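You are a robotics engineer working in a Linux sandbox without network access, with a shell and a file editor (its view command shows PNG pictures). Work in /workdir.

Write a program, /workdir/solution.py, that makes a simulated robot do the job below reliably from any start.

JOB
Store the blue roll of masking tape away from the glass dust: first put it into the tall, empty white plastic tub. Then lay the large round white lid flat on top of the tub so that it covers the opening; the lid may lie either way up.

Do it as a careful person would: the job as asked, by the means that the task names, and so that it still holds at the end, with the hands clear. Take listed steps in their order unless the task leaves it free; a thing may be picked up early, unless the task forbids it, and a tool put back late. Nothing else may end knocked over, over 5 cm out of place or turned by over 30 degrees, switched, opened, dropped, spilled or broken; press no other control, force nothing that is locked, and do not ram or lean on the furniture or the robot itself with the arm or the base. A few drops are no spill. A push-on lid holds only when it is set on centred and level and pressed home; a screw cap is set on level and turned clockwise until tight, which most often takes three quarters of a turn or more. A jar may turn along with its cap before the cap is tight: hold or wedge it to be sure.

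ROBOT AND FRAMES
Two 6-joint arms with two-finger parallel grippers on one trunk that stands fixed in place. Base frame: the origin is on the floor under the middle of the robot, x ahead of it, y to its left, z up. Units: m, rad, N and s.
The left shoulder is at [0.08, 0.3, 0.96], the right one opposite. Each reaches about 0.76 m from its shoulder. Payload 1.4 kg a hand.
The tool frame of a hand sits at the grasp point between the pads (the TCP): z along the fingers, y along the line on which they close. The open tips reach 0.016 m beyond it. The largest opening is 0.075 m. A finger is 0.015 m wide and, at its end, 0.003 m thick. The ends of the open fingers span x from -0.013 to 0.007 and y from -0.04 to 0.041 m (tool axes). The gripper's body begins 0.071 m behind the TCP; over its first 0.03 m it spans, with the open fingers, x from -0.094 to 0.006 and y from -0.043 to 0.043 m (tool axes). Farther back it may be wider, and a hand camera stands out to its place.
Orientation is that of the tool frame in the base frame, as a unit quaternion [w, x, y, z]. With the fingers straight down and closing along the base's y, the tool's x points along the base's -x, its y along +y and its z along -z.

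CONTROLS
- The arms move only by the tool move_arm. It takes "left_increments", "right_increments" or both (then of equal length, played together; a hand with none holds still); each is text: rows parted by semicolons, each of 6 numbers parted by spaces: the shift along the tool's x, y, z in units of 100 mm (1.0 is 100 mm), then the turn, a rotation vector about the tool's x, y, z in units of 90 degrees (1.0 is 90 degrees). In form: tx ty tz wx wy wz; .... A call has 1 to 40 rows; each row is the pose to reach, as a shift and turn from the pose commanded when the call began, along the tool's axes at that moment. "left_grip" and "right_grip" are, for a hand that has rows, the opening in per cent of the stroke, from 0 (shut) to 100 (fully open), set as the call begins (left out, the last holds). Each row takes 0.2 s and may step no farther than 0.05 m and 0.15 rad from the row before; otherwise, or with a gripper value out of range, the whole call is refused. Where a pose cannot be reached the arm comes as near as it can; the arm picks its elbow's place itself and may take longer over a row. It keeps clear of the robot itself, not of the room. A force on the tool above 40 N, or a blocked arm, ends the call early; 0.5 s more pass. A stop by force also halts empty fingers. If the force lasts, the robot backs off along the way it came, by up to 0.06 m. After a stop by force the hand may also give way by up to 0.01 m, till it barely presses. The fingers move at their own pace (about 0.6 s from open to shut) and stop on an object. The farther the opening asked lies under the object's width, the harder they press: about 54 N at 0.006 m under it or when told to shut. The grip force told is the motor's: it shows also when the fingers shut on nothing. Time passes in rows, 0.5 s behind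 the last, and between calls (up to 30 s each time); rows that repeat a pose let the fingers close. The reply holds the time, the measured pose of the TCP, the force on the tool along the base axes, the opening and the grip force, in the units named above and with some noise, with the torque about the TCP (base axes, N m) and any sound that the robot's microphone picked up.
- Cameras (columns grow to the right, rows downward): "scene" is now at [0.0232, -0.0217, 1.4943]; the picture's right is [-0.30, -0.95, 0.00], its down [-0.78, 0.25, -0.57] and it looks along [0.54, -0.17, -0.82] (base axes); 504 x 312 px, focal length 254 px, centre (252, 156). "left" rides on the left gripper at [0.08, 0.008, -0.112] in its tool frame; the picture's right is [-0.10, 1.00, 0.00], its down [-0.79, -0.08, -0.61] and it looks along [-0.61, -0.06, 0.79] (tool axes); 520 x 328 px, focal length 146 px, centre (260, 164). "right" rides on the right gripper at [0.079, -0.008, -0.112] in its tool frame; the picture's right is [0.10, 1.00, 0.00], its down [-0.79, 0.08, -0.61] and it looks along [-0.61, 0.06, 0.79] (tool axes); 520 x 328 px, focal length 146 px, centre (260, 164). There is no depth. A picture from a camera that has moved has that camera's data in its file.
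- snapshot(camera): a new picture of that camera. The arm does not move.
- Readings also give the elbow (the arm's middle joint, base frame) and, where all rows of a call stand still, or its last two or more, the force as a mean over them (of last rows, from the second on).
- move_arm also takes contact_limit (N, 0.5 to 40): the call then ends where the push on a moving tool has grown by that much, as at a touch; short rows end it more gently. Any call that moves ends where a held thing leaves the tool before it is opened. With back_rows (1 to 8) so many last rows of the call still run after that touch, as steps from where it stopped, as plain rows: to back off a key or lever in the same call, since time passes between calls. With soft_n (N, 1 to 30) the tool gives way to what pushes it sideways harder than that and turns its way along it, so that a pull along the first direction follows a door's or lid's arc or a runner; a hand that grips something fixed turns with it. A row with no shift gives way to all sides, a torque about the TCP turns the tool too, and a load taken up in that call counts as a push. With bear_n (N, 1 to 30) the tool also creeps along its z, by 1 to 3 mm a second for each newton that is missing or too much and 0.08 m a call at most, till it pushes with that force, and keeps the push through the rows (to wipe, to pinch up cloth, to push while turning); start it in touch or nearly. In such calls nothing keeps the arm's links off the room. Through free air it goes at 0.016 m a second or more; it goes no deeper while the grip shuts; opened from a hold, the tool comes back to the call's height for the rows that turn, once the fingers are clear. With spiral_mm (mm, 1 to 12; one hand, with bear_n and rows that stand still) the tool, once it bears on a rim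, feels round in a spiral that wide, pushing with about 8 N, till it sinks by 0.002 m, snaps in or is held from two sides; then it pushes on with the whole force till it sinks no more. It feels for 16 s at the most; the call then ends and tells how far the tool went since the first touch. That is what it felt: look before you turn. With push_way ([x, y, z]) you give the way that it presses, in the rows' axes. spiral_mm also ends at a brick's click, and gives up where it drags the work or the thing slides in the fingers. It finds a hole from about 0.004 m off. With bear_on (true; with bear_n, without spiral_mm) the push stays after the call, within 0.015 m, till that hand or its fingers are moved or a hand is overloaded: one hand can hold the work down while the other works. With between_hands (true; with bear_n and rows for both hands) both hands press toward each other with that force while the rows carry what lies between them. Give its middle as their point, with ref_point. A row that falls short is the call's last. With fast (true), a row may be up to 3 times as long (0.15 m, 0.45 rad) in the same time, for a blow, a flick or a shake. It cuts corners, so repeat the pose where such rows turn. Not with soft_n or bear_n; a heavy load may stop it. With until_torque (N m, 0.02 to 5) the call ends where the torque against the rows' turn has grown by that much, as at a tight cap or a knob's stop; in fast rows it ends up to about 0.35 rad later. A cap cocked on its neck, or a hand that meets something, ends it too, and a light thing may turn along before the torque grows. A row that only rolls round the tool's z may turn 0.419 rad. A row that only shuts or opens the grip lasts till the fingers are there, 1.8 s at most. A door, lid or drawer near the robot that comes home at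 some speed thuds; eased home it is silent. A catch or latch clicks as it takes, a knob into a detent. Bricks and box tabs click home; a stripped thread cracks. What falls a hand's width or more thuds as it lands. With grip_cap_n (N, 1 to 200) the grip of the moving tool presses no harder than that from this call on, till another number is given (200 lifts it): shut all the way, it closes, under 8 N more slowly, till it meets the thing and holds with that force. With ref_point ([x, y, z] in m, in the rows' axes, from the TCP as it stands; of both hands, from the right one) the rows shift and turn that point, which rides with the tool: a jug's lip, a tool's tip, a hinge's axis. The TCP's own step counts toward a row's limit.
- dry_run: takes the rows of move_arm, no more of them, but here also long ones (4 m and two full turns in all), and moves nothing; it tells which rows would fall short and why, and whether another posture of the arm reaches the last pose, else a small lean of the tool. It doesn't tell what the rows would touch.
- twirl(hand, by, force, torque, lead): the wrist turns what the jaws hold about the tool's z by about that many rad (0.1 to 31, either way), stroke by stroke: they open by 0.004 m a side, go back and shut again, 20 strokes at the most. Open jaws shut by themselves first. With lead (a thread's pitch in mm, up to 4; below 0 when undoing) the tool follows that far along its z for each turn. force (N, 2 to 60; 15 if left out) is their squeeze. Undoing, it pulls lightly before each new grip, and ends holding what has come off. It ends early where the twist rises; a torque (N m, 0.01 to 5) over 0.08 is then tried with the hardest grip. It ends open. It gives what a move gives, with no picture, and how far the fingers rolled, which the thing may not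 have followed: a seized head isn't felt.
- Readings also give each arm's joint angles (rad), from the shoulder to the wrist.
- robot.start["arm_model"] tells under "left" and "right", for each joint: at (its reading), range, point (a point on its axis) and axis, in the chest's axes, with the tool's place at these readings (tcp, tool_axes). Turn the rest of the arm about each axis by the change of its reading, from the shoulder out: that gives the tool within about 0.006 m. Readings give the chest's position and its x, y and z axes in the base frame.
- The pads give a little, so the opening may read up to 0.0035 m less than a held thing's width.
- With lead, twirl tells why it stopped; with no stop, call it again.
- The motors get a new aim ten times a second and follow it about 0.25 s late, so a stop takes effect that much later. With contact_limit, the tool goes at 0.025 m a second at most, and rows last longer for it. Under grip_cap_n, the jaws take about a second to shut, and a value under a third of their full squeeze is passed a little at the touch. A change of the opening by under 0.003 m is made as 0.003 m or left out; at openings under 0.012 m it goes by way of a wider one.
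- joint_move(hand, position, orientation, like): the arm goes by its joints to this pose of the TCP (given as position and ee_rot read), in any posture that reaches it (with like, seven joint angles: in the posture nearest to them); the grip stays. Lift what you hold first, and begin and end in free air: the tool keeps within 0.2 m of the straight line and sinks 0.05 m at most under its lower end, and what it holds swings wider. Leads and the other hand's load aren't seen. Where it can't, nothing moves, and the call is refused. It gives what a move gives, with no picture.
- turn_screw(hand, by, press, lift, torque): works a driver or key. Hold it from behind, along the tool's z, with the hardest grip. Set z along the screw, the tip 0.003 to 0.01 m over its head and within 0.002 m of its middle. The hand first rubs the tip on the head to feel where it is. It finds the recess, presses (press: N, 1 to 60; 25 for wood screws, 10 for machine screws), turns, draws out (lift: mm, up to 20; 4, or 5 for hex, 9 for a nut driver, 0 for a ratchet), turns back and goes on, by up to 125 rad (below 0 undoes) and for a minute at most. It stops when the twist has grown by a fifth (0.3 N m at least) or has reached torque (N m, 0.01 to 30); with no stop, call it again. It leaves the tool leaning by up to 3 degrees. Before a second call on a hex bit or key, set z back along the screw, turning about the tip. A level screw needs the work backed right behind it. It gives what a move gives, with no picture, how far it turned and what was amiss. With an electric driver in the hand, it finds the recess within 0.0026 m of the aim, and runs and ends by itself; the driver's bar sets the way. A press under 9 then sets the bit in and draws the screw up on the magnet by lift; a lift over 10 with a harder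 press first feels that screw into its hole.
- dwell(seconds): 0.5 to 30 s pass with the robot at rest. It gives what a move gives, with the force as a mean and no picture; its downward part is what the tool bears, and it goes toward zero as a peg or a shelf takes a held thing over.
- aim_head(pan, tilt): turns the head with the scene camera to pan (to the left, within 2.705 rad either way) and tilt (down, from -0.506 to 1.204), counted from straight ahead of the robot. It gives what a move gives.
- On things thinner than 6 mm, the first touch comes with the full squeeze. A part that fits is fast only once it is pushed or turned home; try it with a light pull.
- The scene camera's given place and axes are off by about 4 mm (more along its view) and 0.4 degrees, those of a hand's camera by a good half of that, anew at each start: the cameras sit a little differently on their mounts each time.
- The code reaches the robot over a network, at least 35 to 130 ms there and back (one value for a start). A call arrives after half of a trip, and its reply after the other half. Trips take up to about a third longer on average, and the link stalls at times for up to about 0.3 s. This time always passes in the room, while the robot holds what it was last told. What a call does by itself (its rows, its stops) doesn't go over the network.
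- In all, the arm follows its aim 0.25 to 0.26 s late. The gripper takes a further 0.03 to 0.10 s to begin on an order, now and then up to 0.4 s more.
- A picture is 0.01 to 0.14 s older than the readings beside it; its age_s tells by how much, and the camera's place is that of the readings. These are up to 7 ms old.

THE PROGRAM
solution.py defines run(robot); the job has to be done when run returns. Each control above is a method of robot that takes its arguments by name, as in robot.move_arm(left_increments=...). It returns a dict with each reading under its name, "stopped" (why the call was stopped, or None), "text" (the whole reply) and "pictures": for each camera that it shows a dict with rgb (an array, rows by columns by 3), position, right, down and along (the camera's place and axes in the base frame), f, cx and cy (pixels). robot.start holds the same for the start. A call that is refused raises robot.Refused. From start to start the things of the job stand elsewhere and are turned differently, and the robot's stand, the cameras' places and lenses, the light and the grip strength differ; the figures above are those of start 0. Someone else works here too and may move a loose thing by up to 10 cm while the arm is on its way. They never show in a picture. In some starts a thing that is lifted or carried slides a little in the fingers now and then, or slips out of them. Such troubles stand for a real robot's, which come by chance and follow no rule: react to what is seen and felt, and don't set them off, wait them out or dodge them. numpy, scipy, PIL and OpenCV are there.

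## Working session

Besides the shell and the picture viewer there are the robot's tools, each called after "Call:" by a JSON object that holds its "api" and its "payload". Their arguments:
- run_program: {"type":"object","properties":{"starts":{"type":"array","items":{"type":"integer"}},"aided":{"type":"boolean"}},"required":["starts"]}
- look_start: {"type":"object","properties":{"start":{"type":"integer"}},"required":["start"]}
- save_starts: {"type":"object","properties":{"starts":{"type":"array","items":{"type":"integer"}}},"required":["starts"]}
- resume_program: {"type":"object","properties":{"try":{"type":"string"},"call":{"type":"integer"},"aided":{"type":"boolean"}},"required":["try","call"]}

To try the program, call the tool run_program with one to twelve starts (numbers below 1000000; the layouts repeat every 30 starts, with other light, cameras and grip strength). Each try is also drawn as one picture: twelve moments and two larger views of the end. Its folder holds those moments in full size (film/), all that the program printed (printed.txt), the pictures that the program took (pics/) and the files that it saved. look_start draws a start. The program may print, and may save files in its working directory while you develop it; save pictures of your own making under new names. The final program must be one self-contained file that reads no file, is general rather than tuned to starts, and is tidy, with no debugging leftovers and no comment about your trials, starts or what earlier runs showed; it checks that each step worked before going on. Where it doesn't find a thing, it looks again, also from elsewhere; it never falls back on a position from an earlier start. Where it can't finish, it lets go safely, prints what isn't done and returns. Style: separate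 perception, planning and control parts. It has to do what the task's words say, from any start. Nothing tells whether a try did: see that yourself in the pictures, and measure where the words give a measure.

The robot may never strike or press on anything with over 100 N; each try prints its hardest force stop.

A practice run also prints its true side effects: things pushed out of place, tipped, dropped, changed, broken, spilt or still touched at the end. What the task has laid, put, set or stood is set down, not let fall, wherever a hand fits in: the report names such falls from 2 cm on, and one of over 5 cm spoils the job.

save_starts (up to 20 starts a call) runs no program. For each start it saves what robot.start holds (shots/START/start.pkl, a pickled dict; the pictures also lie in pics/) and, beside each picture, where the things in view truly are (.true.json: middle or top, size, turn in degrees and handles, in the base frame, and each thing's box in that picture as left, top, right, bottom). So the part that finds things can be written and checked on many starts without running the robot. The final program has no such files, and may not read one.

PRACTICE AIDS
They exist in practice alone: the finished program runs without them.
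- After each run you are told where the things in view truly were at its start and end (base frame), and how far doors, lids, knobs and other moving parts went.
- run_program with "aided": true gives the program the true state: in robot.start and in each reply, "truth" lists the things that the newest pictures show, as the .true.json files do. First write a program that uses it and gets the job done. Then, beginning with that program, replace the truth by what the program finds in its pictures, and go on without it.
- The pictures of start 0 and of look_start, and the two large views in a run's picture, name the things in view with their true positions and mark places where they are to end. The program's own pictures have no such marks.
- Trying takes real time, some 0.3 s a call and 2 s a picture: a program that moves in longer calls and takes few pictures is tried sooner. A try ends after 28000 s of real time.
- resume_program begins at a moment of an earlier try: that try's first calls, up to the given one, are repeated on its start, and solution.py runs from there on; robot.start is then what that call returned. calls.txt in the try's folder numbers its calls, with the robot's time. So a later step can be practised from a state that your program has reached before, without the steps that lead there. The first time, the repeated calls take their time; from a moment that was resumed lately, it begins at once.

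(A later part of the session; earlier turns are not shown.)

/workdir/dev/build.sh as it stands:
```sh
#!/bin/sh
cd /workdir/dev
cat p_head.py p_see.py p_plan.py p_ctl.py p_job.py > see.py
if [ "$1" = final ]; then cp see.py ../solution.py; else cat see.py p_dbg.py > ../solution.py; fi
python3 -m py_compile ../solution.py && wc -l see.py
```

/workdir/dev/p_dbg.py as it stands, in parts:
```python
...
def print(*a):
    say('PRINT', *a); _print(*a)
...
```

```bash
cd /workdir/dev; ./build.sh final; cd ..; python3 -m pyflakes solution.py 2>&1 | head; awk 'length>120{print FILENAME": "FNR": "length}' solution.py; grep -n -i -E 'open\(|pickle|truth|debug|trial|start [0-9]|todo|print\(' solution.py; python3 - <<'E'
import ast,re,collections
src=open('/workdir/solution.py').read(); t=ast.parse(src)
names=[]
for n in ast.walk(t):
    if isinstance(n,(ast.FunctionDef,ast.ClassDef)): names.append(n.name)
    elif isinstance(n,ast.Assign):
        for x in n.targets:
            for y in ast.walk(x):
                if isinstance(y,ast.Name): names.append(y.id)
                if isinstance(y,ast.Attribute): names.append(y.attr)
    elif isinstance(n,ast.arg): names.append(n.arg)
print('used once:',[n for n in set(names) if len(re.findall(r'\b'+n+r'\b',src))<2])
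for f in ast.walk(t):
    if isinstance(f,ast.FunctionDef):
        used={n.id for n in ast.walk(f) if isinstance(n,ast.Name) and isinstance(n.ctx,ast.Load)}
        un=[a.arg for a in f.args.args if a.arg not in used and a.arg!='self']+[n.id for n in ast.walk(f) if isinstance(n,ast.Name) and isinstance(n.ctx,ast.Store) and n.id not in used and n.id!='_']
        if un: print(f.name,un)
E
sed -n '/^# -* job/,$p' solution.py
```

```text
1294 see.py
python3.13: No module named pyflakes
572:            trial = np.clip(postures + step / np.maximum(1, largest / 0.4), self.low, self.high)
573:            new_error, new_rates = self.errors(trial, goals, lever)
575:            postures[better], error[better], rates[better] = trial[better], new_error[better], new_rates[better]
1281:                print(f"Setback: {setback}.")
1289:        print("Not done: the tape is not in the tub, and the lid is not on it.")
1292:        print("Not done: the tape is in the tub, but the lid does not cover it.")
1294:        print("Done: the tape is in the tub and the lid covers it.")
used once: ['run', '__getitem__']
__init__ ['hidden']
# --------------------------------------------------------------------------------- job

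HEAD_ANGLES = [(0.0, 0.95), (0.5, 1.0), (-0.5, 1.0)]
LID_ON_TUB_Z = RIM_Z + LID_H / 2
LID_CENTRED = 0.005     # the lid is set again while it lies farther off the tub's middle
LID_COVERS = LID_FOOT_R - (TUB_R - TUB_WALL)
TRIES = 10


def seeming(centre, pivot, skew):
    """Where a level thing seems to be to the camera of a hand that is skewed about this pivot."""
    return Ring(pivot + skew.T @ (centre - pivot), skew.T @ UP)


def levelled(ring, pivot):
    """The reverse: the middle of a level thing that seems to be at ring, and the skew that its lean tells."""
    skew = turn_onto(ring.axis, UP)
    return pivot + skew @ (ring.centre - pivot), skew


class Job:
    def __init__(self, robot):
        self.rig = Rig(robot)
        self.hands = self.rig.hands
        self.tub = None         # middle of its rim, as the head camera sees it
        self.body_to_rim = np.zeros(3)      # by this the head camera sees the rim off from the tub's body
        self.plan = None        # for the thing in hand
        self.taken_at = None    # middle of that thing when its holder took it
        self.stances = []       # where the hands have been sent to in this step

    # Looking.

    def overviews(self):
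        """Pictures of the bench: from the head in several directions, then from the free hands."""
        for pan, tilt in HEAD_ANGLES:
            yield self.rig.head_view(pan, tilt)
        for hand in self.hands.values():
            if not hand.hold:
                hand.follow([hand.arm.drawn_in(-0.3)])
                view = self.rig.view(hand.side)
                hand.follow([hand.arm.drawn_in()])
                yield view

    def search(self, shape, z):
        """The middle of a thing that lies level at this height, and the picture that shows it."""
        for view in self.overviews():
            if (centre := find_level(view, shape, z)) is not None:
                return centre, view
        return None, None

    def find_tub(self):
        tub, view = self.search(TUB, RIM_Z)
        if tub is None:
            raise Setback("the tub is nowhere to be seen")
        body = find_tub_body(view, tub)
        agrees = body is not None and flat_distance(body, tub) < 0.012
        self.tub, self.body_to_rim = tub, (tub - body if agrees else np.zeros(3))

    def lid_offset(self):
        """How far the lid lies off the tub's middle, or None if it doesn't lie level on top of it."""
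        for view in self.overviews():
            shape, centre = top_of_tub(view, self.tub)
            if shape is TUB:
                break
            if shape is LID:
                body = find_tub_body(view, self.tub)
                if body is not None and flat_distance(body + self.body_to_rim, self.tub) > 0.005:
                    self.tub = body + self.body_to_rim
                return at_height(centre - self.tub, 0)
        return None

    def sight(self, hand, view, shape, centre, skew, most_change=0.035):
        """Find a level thing near centre in a hand's picture. Gives its middle and the hand's skew:
        the turn by which the hand truly differs from its readings."""
        pivot = hand.pose.p
        ring = find_near(view, shape, seeming(centre, pivot, skew), pivot, shift=max(0.008, most_change / 4))
        if ring is None:
            raise Setback(f"the {shape.name} isn't where it was")
        seen, skew = levelled(ring, pivot)
        if abs((view.position - ring.centre) @ ring.axis) < shape.height:   # edge-on, only its height shows well
            seen = at_height(centre, seen[2])
        if np.linalg.norm(seen - centre) > most_change:
            raise Setback(f"the {shape.name} has moved")
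        return seen, skew

    def check_hold(self, hand):
        """Measure how the thing sits in the hand. Gives the picture, without the part that the thing covers."""
        view, hold, pose = self.rig.view(hand.side), hand.hold, hand.pose
        ring = find_near(view, hold.shape, hold.ring.carried_by(pose), pose.p, shift=0.004)
        if ring is not None:
            hand.hold = replace(hold, ring=ring.seen_from(pose))
        view.hide(pose.place(hand.hold.points()))
        return view

    # Taking things.

    def tried(self, places):
        """How often a hand has been sent near each place: a new try had better come from another side."""
        return sum(flat_distance(places, stance) < 0.06 for stance in self.stances)

    def hindrance(self, view):
        return lambda places: clutter(view, places) + self.tried(places)

    def take(self, hand, hold, aim):
        """Close in on a thing by sight and grip it; aim is about the pose of the hand then. Gives the skew."""
        centre, way_out, skew = hold.ring.carried_by(aim).centre, aim.R @ hold.way_out, np.eye(3)
        hand.set_opening(hold.opening)
        hand.travel(hand.arm.near(aim.shifted(0.05 * way_out + 0.06 * UP)), self.tub)
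        for back, most_change in ((0.05, 0.06), (0.025, 0.02), (0.008, 0.015)):
            centre, skew = self.sight(hand, self.rig.view(hand.side), hold.shape, centre, skew, most_change)
            goal = hold.nearest_pose(centre, aim).turned(skew.T)
            hand.mark_way_out(goal.p + 0.07 * way_out - hand.pose.p)
            hand.slide_to(goal.shifted(back * way_out), slack=0.008 + back / 4)
        hand.slide_to(goal, 0.006)
        hand.set_opening(0)
        if not hand.grips(hold):
            raise Setback(f"the {hand.side} hand missed the {hold.shape.name}")
        hand.hold, hand.way_back, self.taken_at = hold, [], centre
        return skew

    def pick_up(self, plan, lift=0.1):
        hand, self.plan = self.hands[plan.pick.side], plan
        self.stances.append(plan.pick.pose.p)
        skew = self.take(hand, plan.pick.hold, plan.pick.pose)
        hand.slide_to(hand.pose.shifted(lift * UP))
        self.check_hold(hand)
        return skew

    def holder(self):
        return next((hand for hand in self.hands.values() if hand.hold), None)

    def carrier(self):
        """The hand that is to bring the thing to the tub; the other one passes it on first if it has it."""
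        giver, taker = self.holder(), self.hands[self.plan.carrier]
        if giver is not taker:
            give, take = meeting(giver.arm, giver.hold, taker.arm, self.plan.hold, self.taken_at, self.tub)
            giver.travel(give, self.tub)
            self.take(taker, self.plan.hold, taker.arm.pose(take))
            self.let_go(giver, 0.06)
            self.park(giver)
        return taker

    def let_go(self, hand, rise=0.0):
        """Open a little and draw back: straight up by rise, or else the way that the hand came."""
        hold, hand.hold = hand.hold, None
        hand.set_opening(hold.thickness + RELEASE)
        if rise:
            hand.mark_way_out(rise * UP)
        hand.draw_back()

    def park(self, hand):
        if self.tub is None:
            hand.follow([hand.arm.drawn_in()])
        else:
            hand.travel(hand.arm.drawn_in(), self.tub)

    # The steps.

    def clear_view(self):
        for hand in self.hands.values():
            hand.rise()
            self.park(hand)

    def stow_tape(self):
        self.find_tub()
        if not self.holder():
            tape, view = self.search(TAPE, BENCH_Z + TAPE_H / 2)
            if tape is None:
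                nearer = min(self.hands.values(), key=lambda hand: flat_distance(hand.arm.points[0], self.tub))
                self.check_tape_in_tub(nearer)
                return
            self.pick_up(plan_tape(self.rig.arms, tape, self.tub, self.hindrance(view)))
        hand = self.carrier()
        self.lower_into_tub(hand)
        self.check_tape_in_tub(hand)

    def lower_into_tub(self, hand):
        """Take the tape as far down as the hand fits, looking at the rim on the way, and let go."""
        hand.travel(over_tub(hand.arm, hand.hold, self.tub), self.tub)
        tub, skew = self.tub, np.eye(3)
        for down_to in (RIM_Z + 0.005, RIM_Z - 0.04, BENCH_Z):
            tub, skew = self.sight(hand, self.check_hold(hand), TUB, tub, skew)
            path, heights = way_into_tub(hand.arm, hand.posture, hand.hold, tub, skew)
            if heights[-1] > tub[2] - 0.02:
                raise Setback("the hand finds no way into the tub")
            path = path[:1 + np.count_nonzero(heights[1:] > down_to)]
            hand.way_back = [*path[::-1], *hand.way_back]
            hand.follow(path, 0.012)
        self.let_go(hand)

    def check_tape_in_tub(self, hand):
        """Look down into the tub, and park the hand."""
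        hand.travel(over_tub(hand.arm, face_hold(hand.arm), self.tub), self.tub)
        view = self.rig.view(hand.side)
        tub, skew = self.sight(hand, view, TUB, self.tub, np.eye(3))
        if blue_share(view, seeming(tub, hand.pose.p, skew), 0.9 * TUB_R) < 0.005:
            raise Setback("the tape isn't seen in the tub")
        self.park(hand)

    def cover_tub(self):
        if self.holder() or self.lid_offset() is None:
            self.find_tub()
            if not self.holder():
                lid, view = self.search(LID, BENCH_Z + LID_H / 2)
                if lid is None:
                    raise Setback("the lid is nowhere to be seen")
                self.pick_up(plan_lid(self.rig.arms, lid, self.tub, self.hindrance(view)))
            self.lay_on_tub(self.carrier())
        for allowed in (LID_CENTRED, LID_CENTRED, LID_COVERS):
            off = self.lid_offset()
            if off is None:
                raise Setback("the lid doesn't lie on the tub")
            if np.linalg.norm(off) < allowed:
                return
            self.centre_lid(off)
        raise Setback("the lid isn't seen to cover the tub")

    def lay_on_tub(self, hand):
        (costs,), (postures,) = seat_costs(hand.arm, [hand.hold], self.tub)
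        if costs.min() >= UNFIT:
            raise Setback(f"the {hand.side} arm can't bring the lid to the tub")
        aims = hand.arm.chain(postures)[0]
        aim = aims[np.argmin(costs + self.tried(aims.p))]
        self.stances.append(aim.p)
        hand.travel(hand.arm.near(lookout(aim, hand.hold, 0.15)), self.tub)
        self.seat_lid(hand, aim, *self.sight(hand, self.check_hold(hand), TUB, self.tub, np.eye(3)))

    def centre_lid(self, off):
        """Lift the lid from the tub a little and set it down anew."""
        lid = at_height(self.tub + off, LID_ON_TUB_Z)
        pick = cheapest(picks(self.rig.arms, LID, lid, self.tub, None), "the lid")
        skew = self.pick_up(Plan(pick, pick.side, pick.hold, pick.cost), lift=0.02)
        self.seat_lid(self.hands[pick.side], pick.pose, self.taken_at - off - LID_H / 2 * UP, skew)

    def seat_lid(self, hand, aim, tub, skew):
        """Hold the lid level over the tub, line it up with the rim that shows below it, and set it down."""
        def move_to(gap, aside=0.0, step=0.015):
            pose = hand.hold.nearest_pose(tub + (LID_H / 2 + gap) * UP, aim)
            hand.slide_to(lookout(pose, hand.hold, aside).turned(skew.T), step)
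            hand.mark_way_out((0.05 - gap) * UP)

        move_to(0.04, aside=0.03)
        view, pivot = self.check_hold(hand), hand.pose.p
        rim = find_rim_arc(view, seeming(tub, pivot, skew))
        if rim is None:
            raise Setback("the tub's rim isn't seen under the lid")
        tub, skew = levelled(rim, pivot)
        move_to(0.012)
        self.check_hold(hand)
        move_to(0.0, step=0.004)
        self.let_go(hand)
        self.park(hand)

    # Trying again, and giving up.

    def recover(self):
        """Bring the hands back into free air; they keep what they hold."""
        for hand in sorted(self.hands.values(), key=lambda h: h.hold is not None):
            if not hand.hold and hand.way_back:
                hand.set_opening(max(hand.width, 0.04))
            hand.draw_back()
            self.park(hand)

    def put_down(self):
        """Set down what is still held, below where it was taken."""
        if hand := self.holder():
            on_tub = flat_distance(self.taken_at, self.tub) < TUB_R
            support = at_height(self.taken_at, RIM_Z if on_tub else BENCH_Z)
            way = way_onto_support(hand.arm, hand.hold, support, self.tub)
            hand.travel(way[0], self.tub)
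            hand.way_back = list(way[::-1])
            hand.follow(way, 0.012)
            self.let_go(hand)
            self.park(hand)

    def leave_off(self):
        self.recover()
        self.put_down()

    def attempt(self, step):
        """Do a step, and after a setback try again from a new look; if that doesn't help, from a new grip."""
        self.stances, tries_in_hand = [], 0
        for count in range(TRIES):
            try:
                if count:
                    self.recover()
                tries_in_hand = tries_in_hand + 1 if self.holder() else 0
                if tries_in_hand > 2:
                    self.put_down()
                step()
                return True
            except Setback as setback:
                print(f"Setback: {setback}.")
        return False


def run(robot):
    job = Job(robot)
    if not (job.attempt(job.clear_view) and job.attempt(job.stow_tape)):
        job.attempt(job.leave_off)
        print("Not done: the tape is not in the tub, and the lid is not on it.")
    elif not job.attempt(job.cover_tub):
        job.attempt(job.leave_off)
        print("Not done: the tape is in the tub, but the lid does not cover it.")
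    else:
        print("Done: the tape is in the tub and the lid covers it.")
```

```bash
cd /workdir/dev; cat build.sh; wc -l p_*.py; cat p_head.py p_see.py
```

```text
#!/bin/sh
cd /workdir/dev
cat p_head.py p_see.py p_plan.py p_ctl.py p_job.py > see.py
if [ "$1" = final ]; then cp see.py ../solution.py; else cat see.py p_dbg.py > ../solution.py; fi
python3 -m py_compile ../solution.py && wc -l see.py
  139 p_ctl.py
   94 p_dbg.py
  104 p_head.py
  308 p_job.py
  418 p_plan.py
  325 p_see.py
 1388 total
"""Put the roll of masking tape into the tub, then lay the lid flat on the tub.

Parts: geometry, perception (rings of known size in pictures), planning (arm model, holds,
ways), control (moves and looks) and the job itself.
"""
from dataclasses import dataclass, replace
from itertools import product

import cv2
import numpy as np
from scipy.optimize import least_squares
from scipy.spatial import cKDTree
from scipy.spatial.transform import Rotation

# Sizes of the things, in m.
BENCH_Z = 0.74
TAPE_R, TAPE_CORE_R, TAPE_HOLE_R, TAPE_H = 0.056, 0.0405, 0.038, 0.025
LID_R, LID_FOOT_R, LID_WALL, LID_H = 0.106, 0.1045, 0.0015, 0.018
TUB_R, TUB_FOOT_R, TUB_WALL, TUB_H = 0.1, 0.083, 0.0028, 0.25
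RIM_Z = BENCH_Z + TUB_H
PLATE_X, PLATE_Y, PLATE_Z = 0.165, 0.425, 0.885     # front, sides and top of the plate that bears the arms


class Setback(Exception):
    """A step did not work out; the job may try it again."""


# ---------------------------------------------------------------------------- geometry

UP = np.array([0.0, 0.0, 1.0])
FINGERS_DOWN = np.diag([-1.0, 1.0, -1.0])


def turn(vector):
    """Rotation matrix (or matrices) of a rotation vector."""
    return Rotation.from_rotvec(vector).as_matrix()


def turn_vector(matrix):
    return Rotation.from_matrix(matrix).as_rotvec()


def unit(v):
    return v / np.maximum(np.linalg.norm(v, axis=-1, keepdims=True), 1e-12)


def turn_onto(a, b):
    """The smallest rotation that takes direction a to direction b."""
    axis = np.cross(a, b)
    return turn(unit(axis) * np.arctan2(np.linalg.norm(axis), a @ b))


def at_height(point, z):
    return point * [1, 1, 0] + z * UP


def flat_distance(a, b):
    return np.hypot(a[..., 0] - b[..., 0], a[..., 1] - b[..., 1])


def short_of(wanted, value):
    return np.maximum(0.0, wanted - value)


@dataclass
class Pose:
    """A place and orientation of the tool, or a stack of them."""
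    p: np.ndarray
    R: np.ndarray

    def __getitem__(self, index):
        return Pose(self.p[index], self.R[index])

    def shifted(self, by):
        return Pose(self.p + by, self.R)

    def turned(self, by):
        return Pose(self.p, by @ self.R)

    def place(self, points):
        """Points of the tool frame in the base frame."""
        return self.p[..., None, :] + points @ np.swapaxes(self.R, -1, -2)


@dataclass
class Ring:
    """Place of a round thing: its middle (of the tub: the rim's middle) and its axis."""
    centre: np.ndarray
    axis: np.ndarray

    def seen_from(self, pose):
        return Ring(pose.R.T @ (self.centre - pose.p), pose.R.T @ self.axis)

    def carried_by(self, pose):
        return Ring(pose.p + pose.R @ self.centre, pose.R @ self.axis)

    def lean(self):
        return float(np.arccos(min(1.0, abs(self.axis[2]))))

    def circle(self, radius, height=0.0, count=36):
        first = unit(np.cross(self.axis, np.eye(3)[np.abs(self.axis).argmin()]))
        angles = np.linspace(0, 2 * np.pi, count, endpoint=False)[:, None]
        radial = np.cos(angles) * first + np.sin(angles) * np.cross(self.axis, first)
        return self.centre + radius * radial + height * self.axis


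# -------------------------------------------------------------------------- perception

class View:
    """A picture with its camera, and its edges in brightness and in blueness."""
    BINS = 16

    def __init__(self, picture, hidden=None):
        self.rgb = np.asarray(picture["rgb"], np.float32)
        self.position = np.asarray(picture["position"], float)
        self.axes = Rotation.from_matrix(
            np.array([picture["right"], picture["down"], picture["along"]], float).T).as_matrix()
        self.focal = picture["f"]
        self.middle = np.array([picture["cx"], picture["cy"]]) - 0.5
        self.hidden = np.zeros(self.rgb.shape[:2], bool)
        self.hidden[:2] = self.hidden[-2:] = self.hidden[:, :2] = self.hidden[:, -2:] = True
        smooth = cv2.GaussianBlur(self.rgb, (0, 0), 0.6)
        other = smooth[..., :2].mean(axis=2)
        self.channel = {"light": np.log(smooth.mean(axis=2) + 25),
                        "blue": 2 * (smooth[..., 2] - other) / (smooth[..., 2] + other + 50)}
        self.edge_maps = {}

    def project(self, points):
        """Pixels of points; what lies behind the camera lands outside the picture."""
        local = (points - self.position) @ self.axes
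        depth = local[..., 2:]
        pixels = self.middle + self.focal * local[..., :2] / np.maximum(depth, 1e-3)
        return np.where(depth > 0.01, pixels, -1e4)

    def hide(self, points, margin=2):
        """Leave out the part of the picture that the convex hull of these points covers."""
        pixels = self.project(points)
        pixels = pixels[pixels[:, 0] > -1e4]
        if len(pixels) > 2:
            hull = cv2.convexHull(np.round(pixels).astype(np.int32))
            mask = cv2.fillConvexPoly(np.zeros(self.hidden.shape, np.uint8), hull, 1)
            self.hidden |= cv2.dilate(mask, np.ones((2 * margin + 1,) * 2, np.uint8)) > 0

    def cells(self, pixels):
        """Row and column of the nearest pixel; the border stands in for all outside."""
        rows, columns = self.hidden.shape
        return (np.clip(pixels[..., 1] + 0.5, 0, rows - 1).astype(int),
                np.clip(pixels[..., 0] + 0.5, 0, columns - 1).astype(int))

    def sample(self, channel, pixels):
        grid = np.asarray(pixels, np.float32).reshape(-1, pixels.shape[-2], 2)
        return cv2.remap(self.channel[channel], grid, None, cv2.INTER_CUBIC,
                         borderMode=cv2.BORDER_REPLICATE).reshape(pixels.shape[:-1])

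    def edge_distances(self, channel):
        """For each direction, every pixel's distance to an edge that falls off that way."""
        if channel not in self.edge_maps:
            dx, dy = (cv2.Sobel(self.channel[channel], cv2.CV_32F, *d) / 8 for d in ((1, 0), (0, 1)))
            least = EDGE_SLOPE[channel] * 4000
            edges = cv2.Canny((dx * 4000).astype(np.int16), (dy * 4000).astype(np.int16),
                              least, 1.5 * least, L2gradient=True) > 0
            direction = np.arctan2(-dy, -dx) * self.BINS / (2 * np.pi)
            maps = []
            for k in range(self.BINS):
                off = np.abs((direction - k + self.BINS / 2) % self.BINS - self.BINS / 2)
                maps.append(cv2.distanceTransform((~(edges & (off < 1))).astype(np.uint8), cv2.DIST_L2, 5))
            self.edge_maps[channel] = np.array(maps)
        return self.edge_maps[channel]


EDGE_SLOPE = {"light": 0.018, "blue": 0.04}


@dataclass
class Edge:
    """A circular edge of a thing, across which the channel falls towards (outward, upward)."""
    radius: float
    height: float
    outward: float
    upward: float
    shows: object


@dataclass
class Shape:
    name: str
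    channel: str
    radius: float
    height: float
    edges: list
    wall: tuple = ()    # radius and height of its lower and upper end, where its flanks show well


# An edge shows or not by the camera's place: beyond it along the radius, above it along the axis.
TAPE = Shape("tape", "blue", TAPE_R, TAPE_H, [
    Edge(TAPE_R, TAPE_H / 2, 1, 1, lambda beyond, above: (beyond > 0) != (above > 0)),
    Edge(TAPE_R, -TAPE_H / 2, 1, -1, lambda beyond, above: (beyond > 0) != (above < 0)),
    Edge(TAPE_CORE_R, TAPE_H / 2, -1, 0, lambda beyond, above: above > 0.015),
    Edge(TAPE_CORE_R, -TAPE_H / 2, -1, 0, lambda beyond, above: above < -0.015),
], ((TAPE_R, -TAPE_H / 2), (TAPE_R, TAPE_H / 2)))
LID = Shape("lid", "light", LID_R, LID_H, [
    Edge(LID_R, LID_H / 2, 1, 0, lambda beyond, above: above > 0.005),
    Edge(LID_FOOT_R, -LID_H / 2, 1, -1, lambda beyond, above: (above > 0.02) & (beyond > 0.3 * above)),
    Edge(LID_FOOT_R - LID_WALL, LID_WALL - LID_H / 2, 1, 1,
         lambda beyond, above: (above > 0.02) & (beyond < -0.4 * above)),
])
TUB = Shape("tub", "light", TUB_R, 0.0, [
    Edge(TUB_R, 0, 1, 0, lambda beyond, above: above > 0.005),
    Edge(TUB_R - TUB_WALL, 0, -1, 0, lambda beyond, above: above > 0.005),
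])
TUB_BODY = Shape("tub", "light", TUB_R, 0.0, [
    Edge(TUB_FOOT_R, -TUB_H, 1, -1, lambda beyond, above: beyond > 0.2 * above),
], ((TUB_FOOT_R, -TUB_H), (TUB_R, 0.0)))


def circular_edges(view, shape, centres, axes, count):
    """For each edge: its points, the directions along it and of the fall across it, and which points show."""
    first = unit(np.cross(axes, view.axes[:, 0] + 0.3 * view.axes[:, 1]))
    second = np.cross(axes, first)
    angles = np.linspace(0, 2 * np.pi, count, endpoint=False)[:, None]
    radial = np.cos(angles) * first + np.sin(angles) * second
    along = np.cos(angles) * second - np.sin(angles) * first
    for edge in shape.edges:
        points = centres + edge.radius * radial + edge.height * axes
        sight = view.position - points
        yield (points, along, edge.outward * radial + edge.upward * axes,
               edge.shows((sight * radial).sum(-1), (sight * axes).sum(-1)))


def flanks(view, shape, centres, axes, count):
    """The same for the two straight lines along which the view grazes the outer wall."""
    (low_radius, low), (high_radius, high) = shape.wall
    taper = (high_radius - low_radius) / (high - low)
    sight = view.position - centres
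    across = np.cross(axes, sight)
    near = np.minimum(1, (low_radius + taper * ((sight * axes).sum(-1, keepdims=True) - low))
                      / np.linalg.norm(across, axis=-1, keepdims=True))
    rises = np.linspace(0.15, 0.85, count // 3)[:, None] * (high - low)
    for side in (-1, 1):
        radial = near * np.cross(unit(across), axes) + side * np.sqrt(1 - near ** 2) * unit(across)
        along = axes + taper * radial
        points = centres + low_radius * radial + low * axes + rises * along
        yield points, along, radial, np.broadcast_to(near[..., 0] < 0.8, points.shape[:-1])


def outline(view, shape, centres, axes, count):
    """Edge pixels of the shape at many places, the directions of the fall across them, and which show."""
    place = view, shape, centres[:, None], axes[:, None], count
    parts = []
    for points, along, falling, shows in [*circular_edges(*place), *(flanks(*place) if shape.wall else [])]:
        pixels = view.project(points)
        normal = unit(view.project(points + 1e-4 * along) - pixels)[..., ::-1] * [1, -1]
        normal *= np.sign((normal * (view.project(points + 1e-4 * falling) - pixels)).sum(-1, keepdims=True))
        parts.append((pixels, normal, shows))
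    return [np.concatenate(part, axis=1) for part in zip(*parts)]


def match(view, shape, centres, axes, reach, count=32):
    """For each place, how much of the outline has a fitting edge within reach (pixels)."""
    pixels, normal, shows = outline(view, shape, centres, axes, count)
    rows, columns = view.cells(pixels)
    bins = np.round(np.arctan2(normal[..., 1], normal[..., 0]) * view.BINS / (2 * np.pi)).astype(int)
    distance = view.edge_distances(shape.channel)[bins % view.BINS, rows, columns]
    seen = shows & ~view.hidden[rows, columns]
    hits = np.maximum(0, 1 - (distance / reach) ** 2) * seen
    return hits.sum(1) / (0.8 * seen.sum(1) + 0.2 * shows.sum(1) + 1)


@dataclass
class Sighting:
    ring: Ring
    agreement: float   # share of the outline in view that lies on an edge
    in_view: float     # share of the outline that is in view

    @property
    def score(self):
        return self.agreement * self.in_view / (0.8 * self.in_view + 0.2)


def edge_offsets(view, channel, pixels, normal, reach):
    """Distance along each normal to the steepest fall nearby, and whether there is one."""
    steps = np.arange(-reach - 0.5, reach + 0.51, 0.5)
    profile = view.sample(channel, pixels[:, None] + steps[:, None] * normal[:, None])
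    fall, places = profile[:, :-2] - profile[:, 2:], steps[1:-1]
    best = np.argmax(np.sqrt(np.maximum(fall, 0)) * np.exp(-0.5 * (places / reach) ** 2), axis=1)
    inner = np.clip(best, 1, len(places) - 2)
    before, peak, after = (fall[np.arange(len(best)), inner + k] for k in (-1, 0, 1))
    vertex = np.clip(0.5 * (before - after) / np.minimum(before - 2 * peak + after, -1e-6), -2, 2)
    return places[inner] + 0.5 * vertex, (peak > EDGE_SLOPE[channel]) & (best == inner)


def refine(view, shape, ring, expected, spread, count=96):
    """Fit the outline to the edges. spread: how far (x, y, z, lean) may be from what is expected."""
    sway = unit(np.cross(expected.axis, view.axes[:, 0] + 0.3 * view.axes[:, 1]))
    sway = np.array([sway, np.cross(expected.axis, sway)])
    scale = np.array([*spread, spread[3]])
    state = np.r_[ring.centre - expected.centre, sway @ ring.axis / abs(ring.axis @ expected.axis)]
    nudges = np.vstack([np.zeros(5), 1e-4 * np.eye(5)])
    for reach in (4, 3, 2.5, 2, 2, 2):
        states = state + nudges
        pixels, normal, shows = outline(view, shape, expected.centre + states[:, :3],
                                        unit(expected.axis + states[:, 3:] @ sway), count)
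        seen = shows[0] & ~view.hidden[view.cells(pixels[0])]
        if seen.sum() < 12:
            return Sighting(ring, 0.0, 0.0)
        pixels, normal = pixels[:, seen], normal[0, seen]
        offset, found = edge_offsets(view, shape.channel, pixels[0], normal, reach)
        slopes = ((pixels[1:] - pixels[0]) * normal).sum(-1).T / 1e-4
        step = np.zeros(5)
        for width in (reach, 0.5 * reach, 0.35 * reach):
            weight = found / (1 + ((offset - slopes @ step) / width) ** 2)
            step = np.linalg.solve(slopes.T * weight @ slopes + np.diag(scale ** -2.0),
                                   slopes.T * weight @ offset - state / scale ** 2)
        state = state + step
    agreement = np.mean(found * np.exp(-0.5 * ((offset - slopes @ step) / 1.0) ** 2))
    return Sighting(Ring(expected.centre + state[:3], unit(expected.axis + state[3:] @ sway)),
                    float(agreement), seen.sum() / shows[0].sum())


def best_places(scores, centres, count, apart):
    """Indices of the best scores whose places lie apart from each other."""
    scores, chosen = scores.copy(), []
    while len(chosen) < count and scores.max() > 0:
        chosen.append(int(scores.argmax()))
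        scores[np.linalg.norm(centres - centres[chosen[-1]], axis=1) < apart] = 0
    return chosen


def likeliest(fits, near):
    """The best fit; of those about as good, the one nearest to where the thing should be."""
    return max(fits, key=lambda fit: fit.score - 4 * min(0.02, np.linalg.norm(fit.ring.centre - near)))


def search_near(view, shape, expected, pivot, shift, swing):
    """Find a thing that may be shifted from where it is expected and swung about a pivot."""
    random = np.random.default_rng(0)
    turns = turn(random.normal(0, swing, (2500, 3)))
    centres = pivot + turns @ (expected.centre - pivot) + random.normal(0, shift, (len(turns), 3))
    axes = turns @ expected.axis
    for reach, keep in ((9, 60), (5, 40)):
        best = np.argsort(-match(view, shape, centres, axes, reach))[:keep].repeat(25)
        turns = turn(random.normal(0, 0.003 * reach, (len(best), 3)))
        centres = centres[best] + random.normal(0, 0.0004 * reach, (len(best), 3))
        axes = np.einsum("nij,nj->ni", turns, axes[best])
    loose = 2 * shift + swing * np.linalg.norm(expected.centre - pivot)
    seeds = [Ring(centres[k], axes[k]) for k in best_places(match(view, shape, centres, axes, 3), centres, 8, 0.004)]
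    return likeliest([refine(view, shape, seed, expected, (loose, loose, loose, 1.5 * swing))
                      for seed in [expected, *seeds]], expected.centre)


def refine_level(view, shape, ring, count=96):
    """Fit an outline that may be off sideways, but not in height or lean."""
    return refine(view, shape, ring, ring, (0.02, 0.02, 1e-4, 1e-3), count)


def search_level(view, shape, middle, within, step=0.008, count=24):
    """Sightings of a thing that lies in the plane of the ring middle, within these distances (x, y) of it."""
    x, y = np.meshgrid(*(np.arange(-reach, reach, step) for reach in within))
    centres = middle.centre + np.stack([x.ravel(), y.ravel()], axis=1) @ turn_onto(UP, middle.axis).T[:2]
    scores = np.concatenate([match(view, shape, part, np.tile(middle.axis, (len(part), 1)), 3, count)
                             for part in np.array_split(centres, 1 + len(centres) // 3000)])
    return [refine_level(view, shape, Ring(centres[k], middle.axis), 4 * count)
            for k in best_places(scores, centres, 6, 2.5 * step)]


def has_colour(view, shape, ring):
    """Share of a thing's top that stands out from the picture as it should: as blue, or as light."""
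    shares = (0.8, 0.87, 0.94) if shape is TAPE else (0.3, 0.6, 0.8)
    pixels = view.project(np.vstack([ring.circle(share * shape.radius, shape.height / 2) for share in shares]))
    stands_out = view.sample(shape.channel, pixels) > np.median(view.channel[shape.channel]) + 0.2
    seen = ~view.hidden[view.cells(pixels)]
    return (stands_out & seen).sum() / (seen.sum() + 1)


def rate_level(view, shape, near, within):
    """How well the picture shows a thing lying level at the height of near (0 to 1), and its middle."""
    rated = [(fit.score * has_colour(view, shape, fit.ring), fit.ring)
             for fit in search_level(view, shape, Ring(near, UP), within)]
    rating, ring = max(rated, key=lambda pair: pair[0], default=(0.0, Ring(near, UP)))
    sight = refine(view, shape, ring, ring, (0.02, 0.02, 0.01, 1e-3)).ring.centre - view.position
    return rating, view.position + sight * (near[2] - view.position[2]) / sight[2]


def find_level(view, shape, z):
    """The middle of a thing that lies level within the arms' reach with its middle at height z, or None."""
    rating, centre = rate_level(view, shape, np.array([0.45, 0.0, z]), (0.42, 0.75))
    return centre if rating > 0.45 else None


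def top_of_tub(view, tub):
    """What the tub's top shows, LID or the open TUB, and its middle; None and None if neither."""
    rated = [(*rate_level(view, shape, tub + shape.height / 2 * UP, (0.15, 0.15)), shape) for shape in (LID, TUB)]
    rating, centre, shape = max(rated, key=lambda entry: entry[0])
    return (shape, centre) if rating > 0.5 else (None, None)


def find_near(view, shape, expected, pivot, shift, swing=0.06):
    """The thing about where it is expected, or None."""
    fit = search_near(view, shape, expected, pivot, shift, swing)
    return fit.ring if fit.score > 0.5 else None


def find_rim_arc(view, expected):
    """The tub's rim from the short arc of it that shows under the held lid, or None."""
    planes = [Ring(expected.centre + rise * expected.axis, expected.axis) for rise in (-0.01, 0.0, 0.01)]
    fits = [refine(view, TUB, seed.ring, expected, (0.02, 0.02, 0.004, 0.008), 256)
            for plane in planes for seed in search_level(view, TUB, plane, (0.02, 0.02), 0.0015, 64)]
    fit = max((fit for fit in fits if fit.in_view > 0.07), key=lambda fit: fit.agreement, default=None)
    return fit.ring if fit and fit.agreement > 0.5 else None


def find_tub_body(view, near):
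    """Where foot and flanks put the middle of the tub's rim, whether it is covered or not; or None."""
    fits = [refine_level(view, TUB_BODY, Ring(near, UP)), *search_level(view, TUB_BODY, Ring(near, UP), (0.11, 0.11))]
    fit = likeliest(fits, near)
    return fit.ring.centre if fit.score > 0.5 else None


def blue_share(view, ring, radius):
    """Share of blue in the part of the picture that a disc covers."""
    pixels = view.project(np.vstack([ring.circle(r, count=int(2000 * r)) for r in np.linspace(0.005, radius, 25)]))
    return np.mean(view.sample("blue", pixels) > np.median(view.channel["blue"]) + 0.2)


def clutter(view, places):
    """For places on the bench, how busy the picture is round them: 0 where it is bare, up to 1."""
    light = view.channel["light"]
    slope = np.hypot(cv2.Sobel(light, cv2.CV_32F, 1, 0), cv2.Sobel(light, cv2.CV_32F, 0, 1)) / 8
    return cv2.blur(np.float32(slope > 2 * EDGE_SLOPE["light"]), (5, 5))[view.cells(view.project(places))]
```

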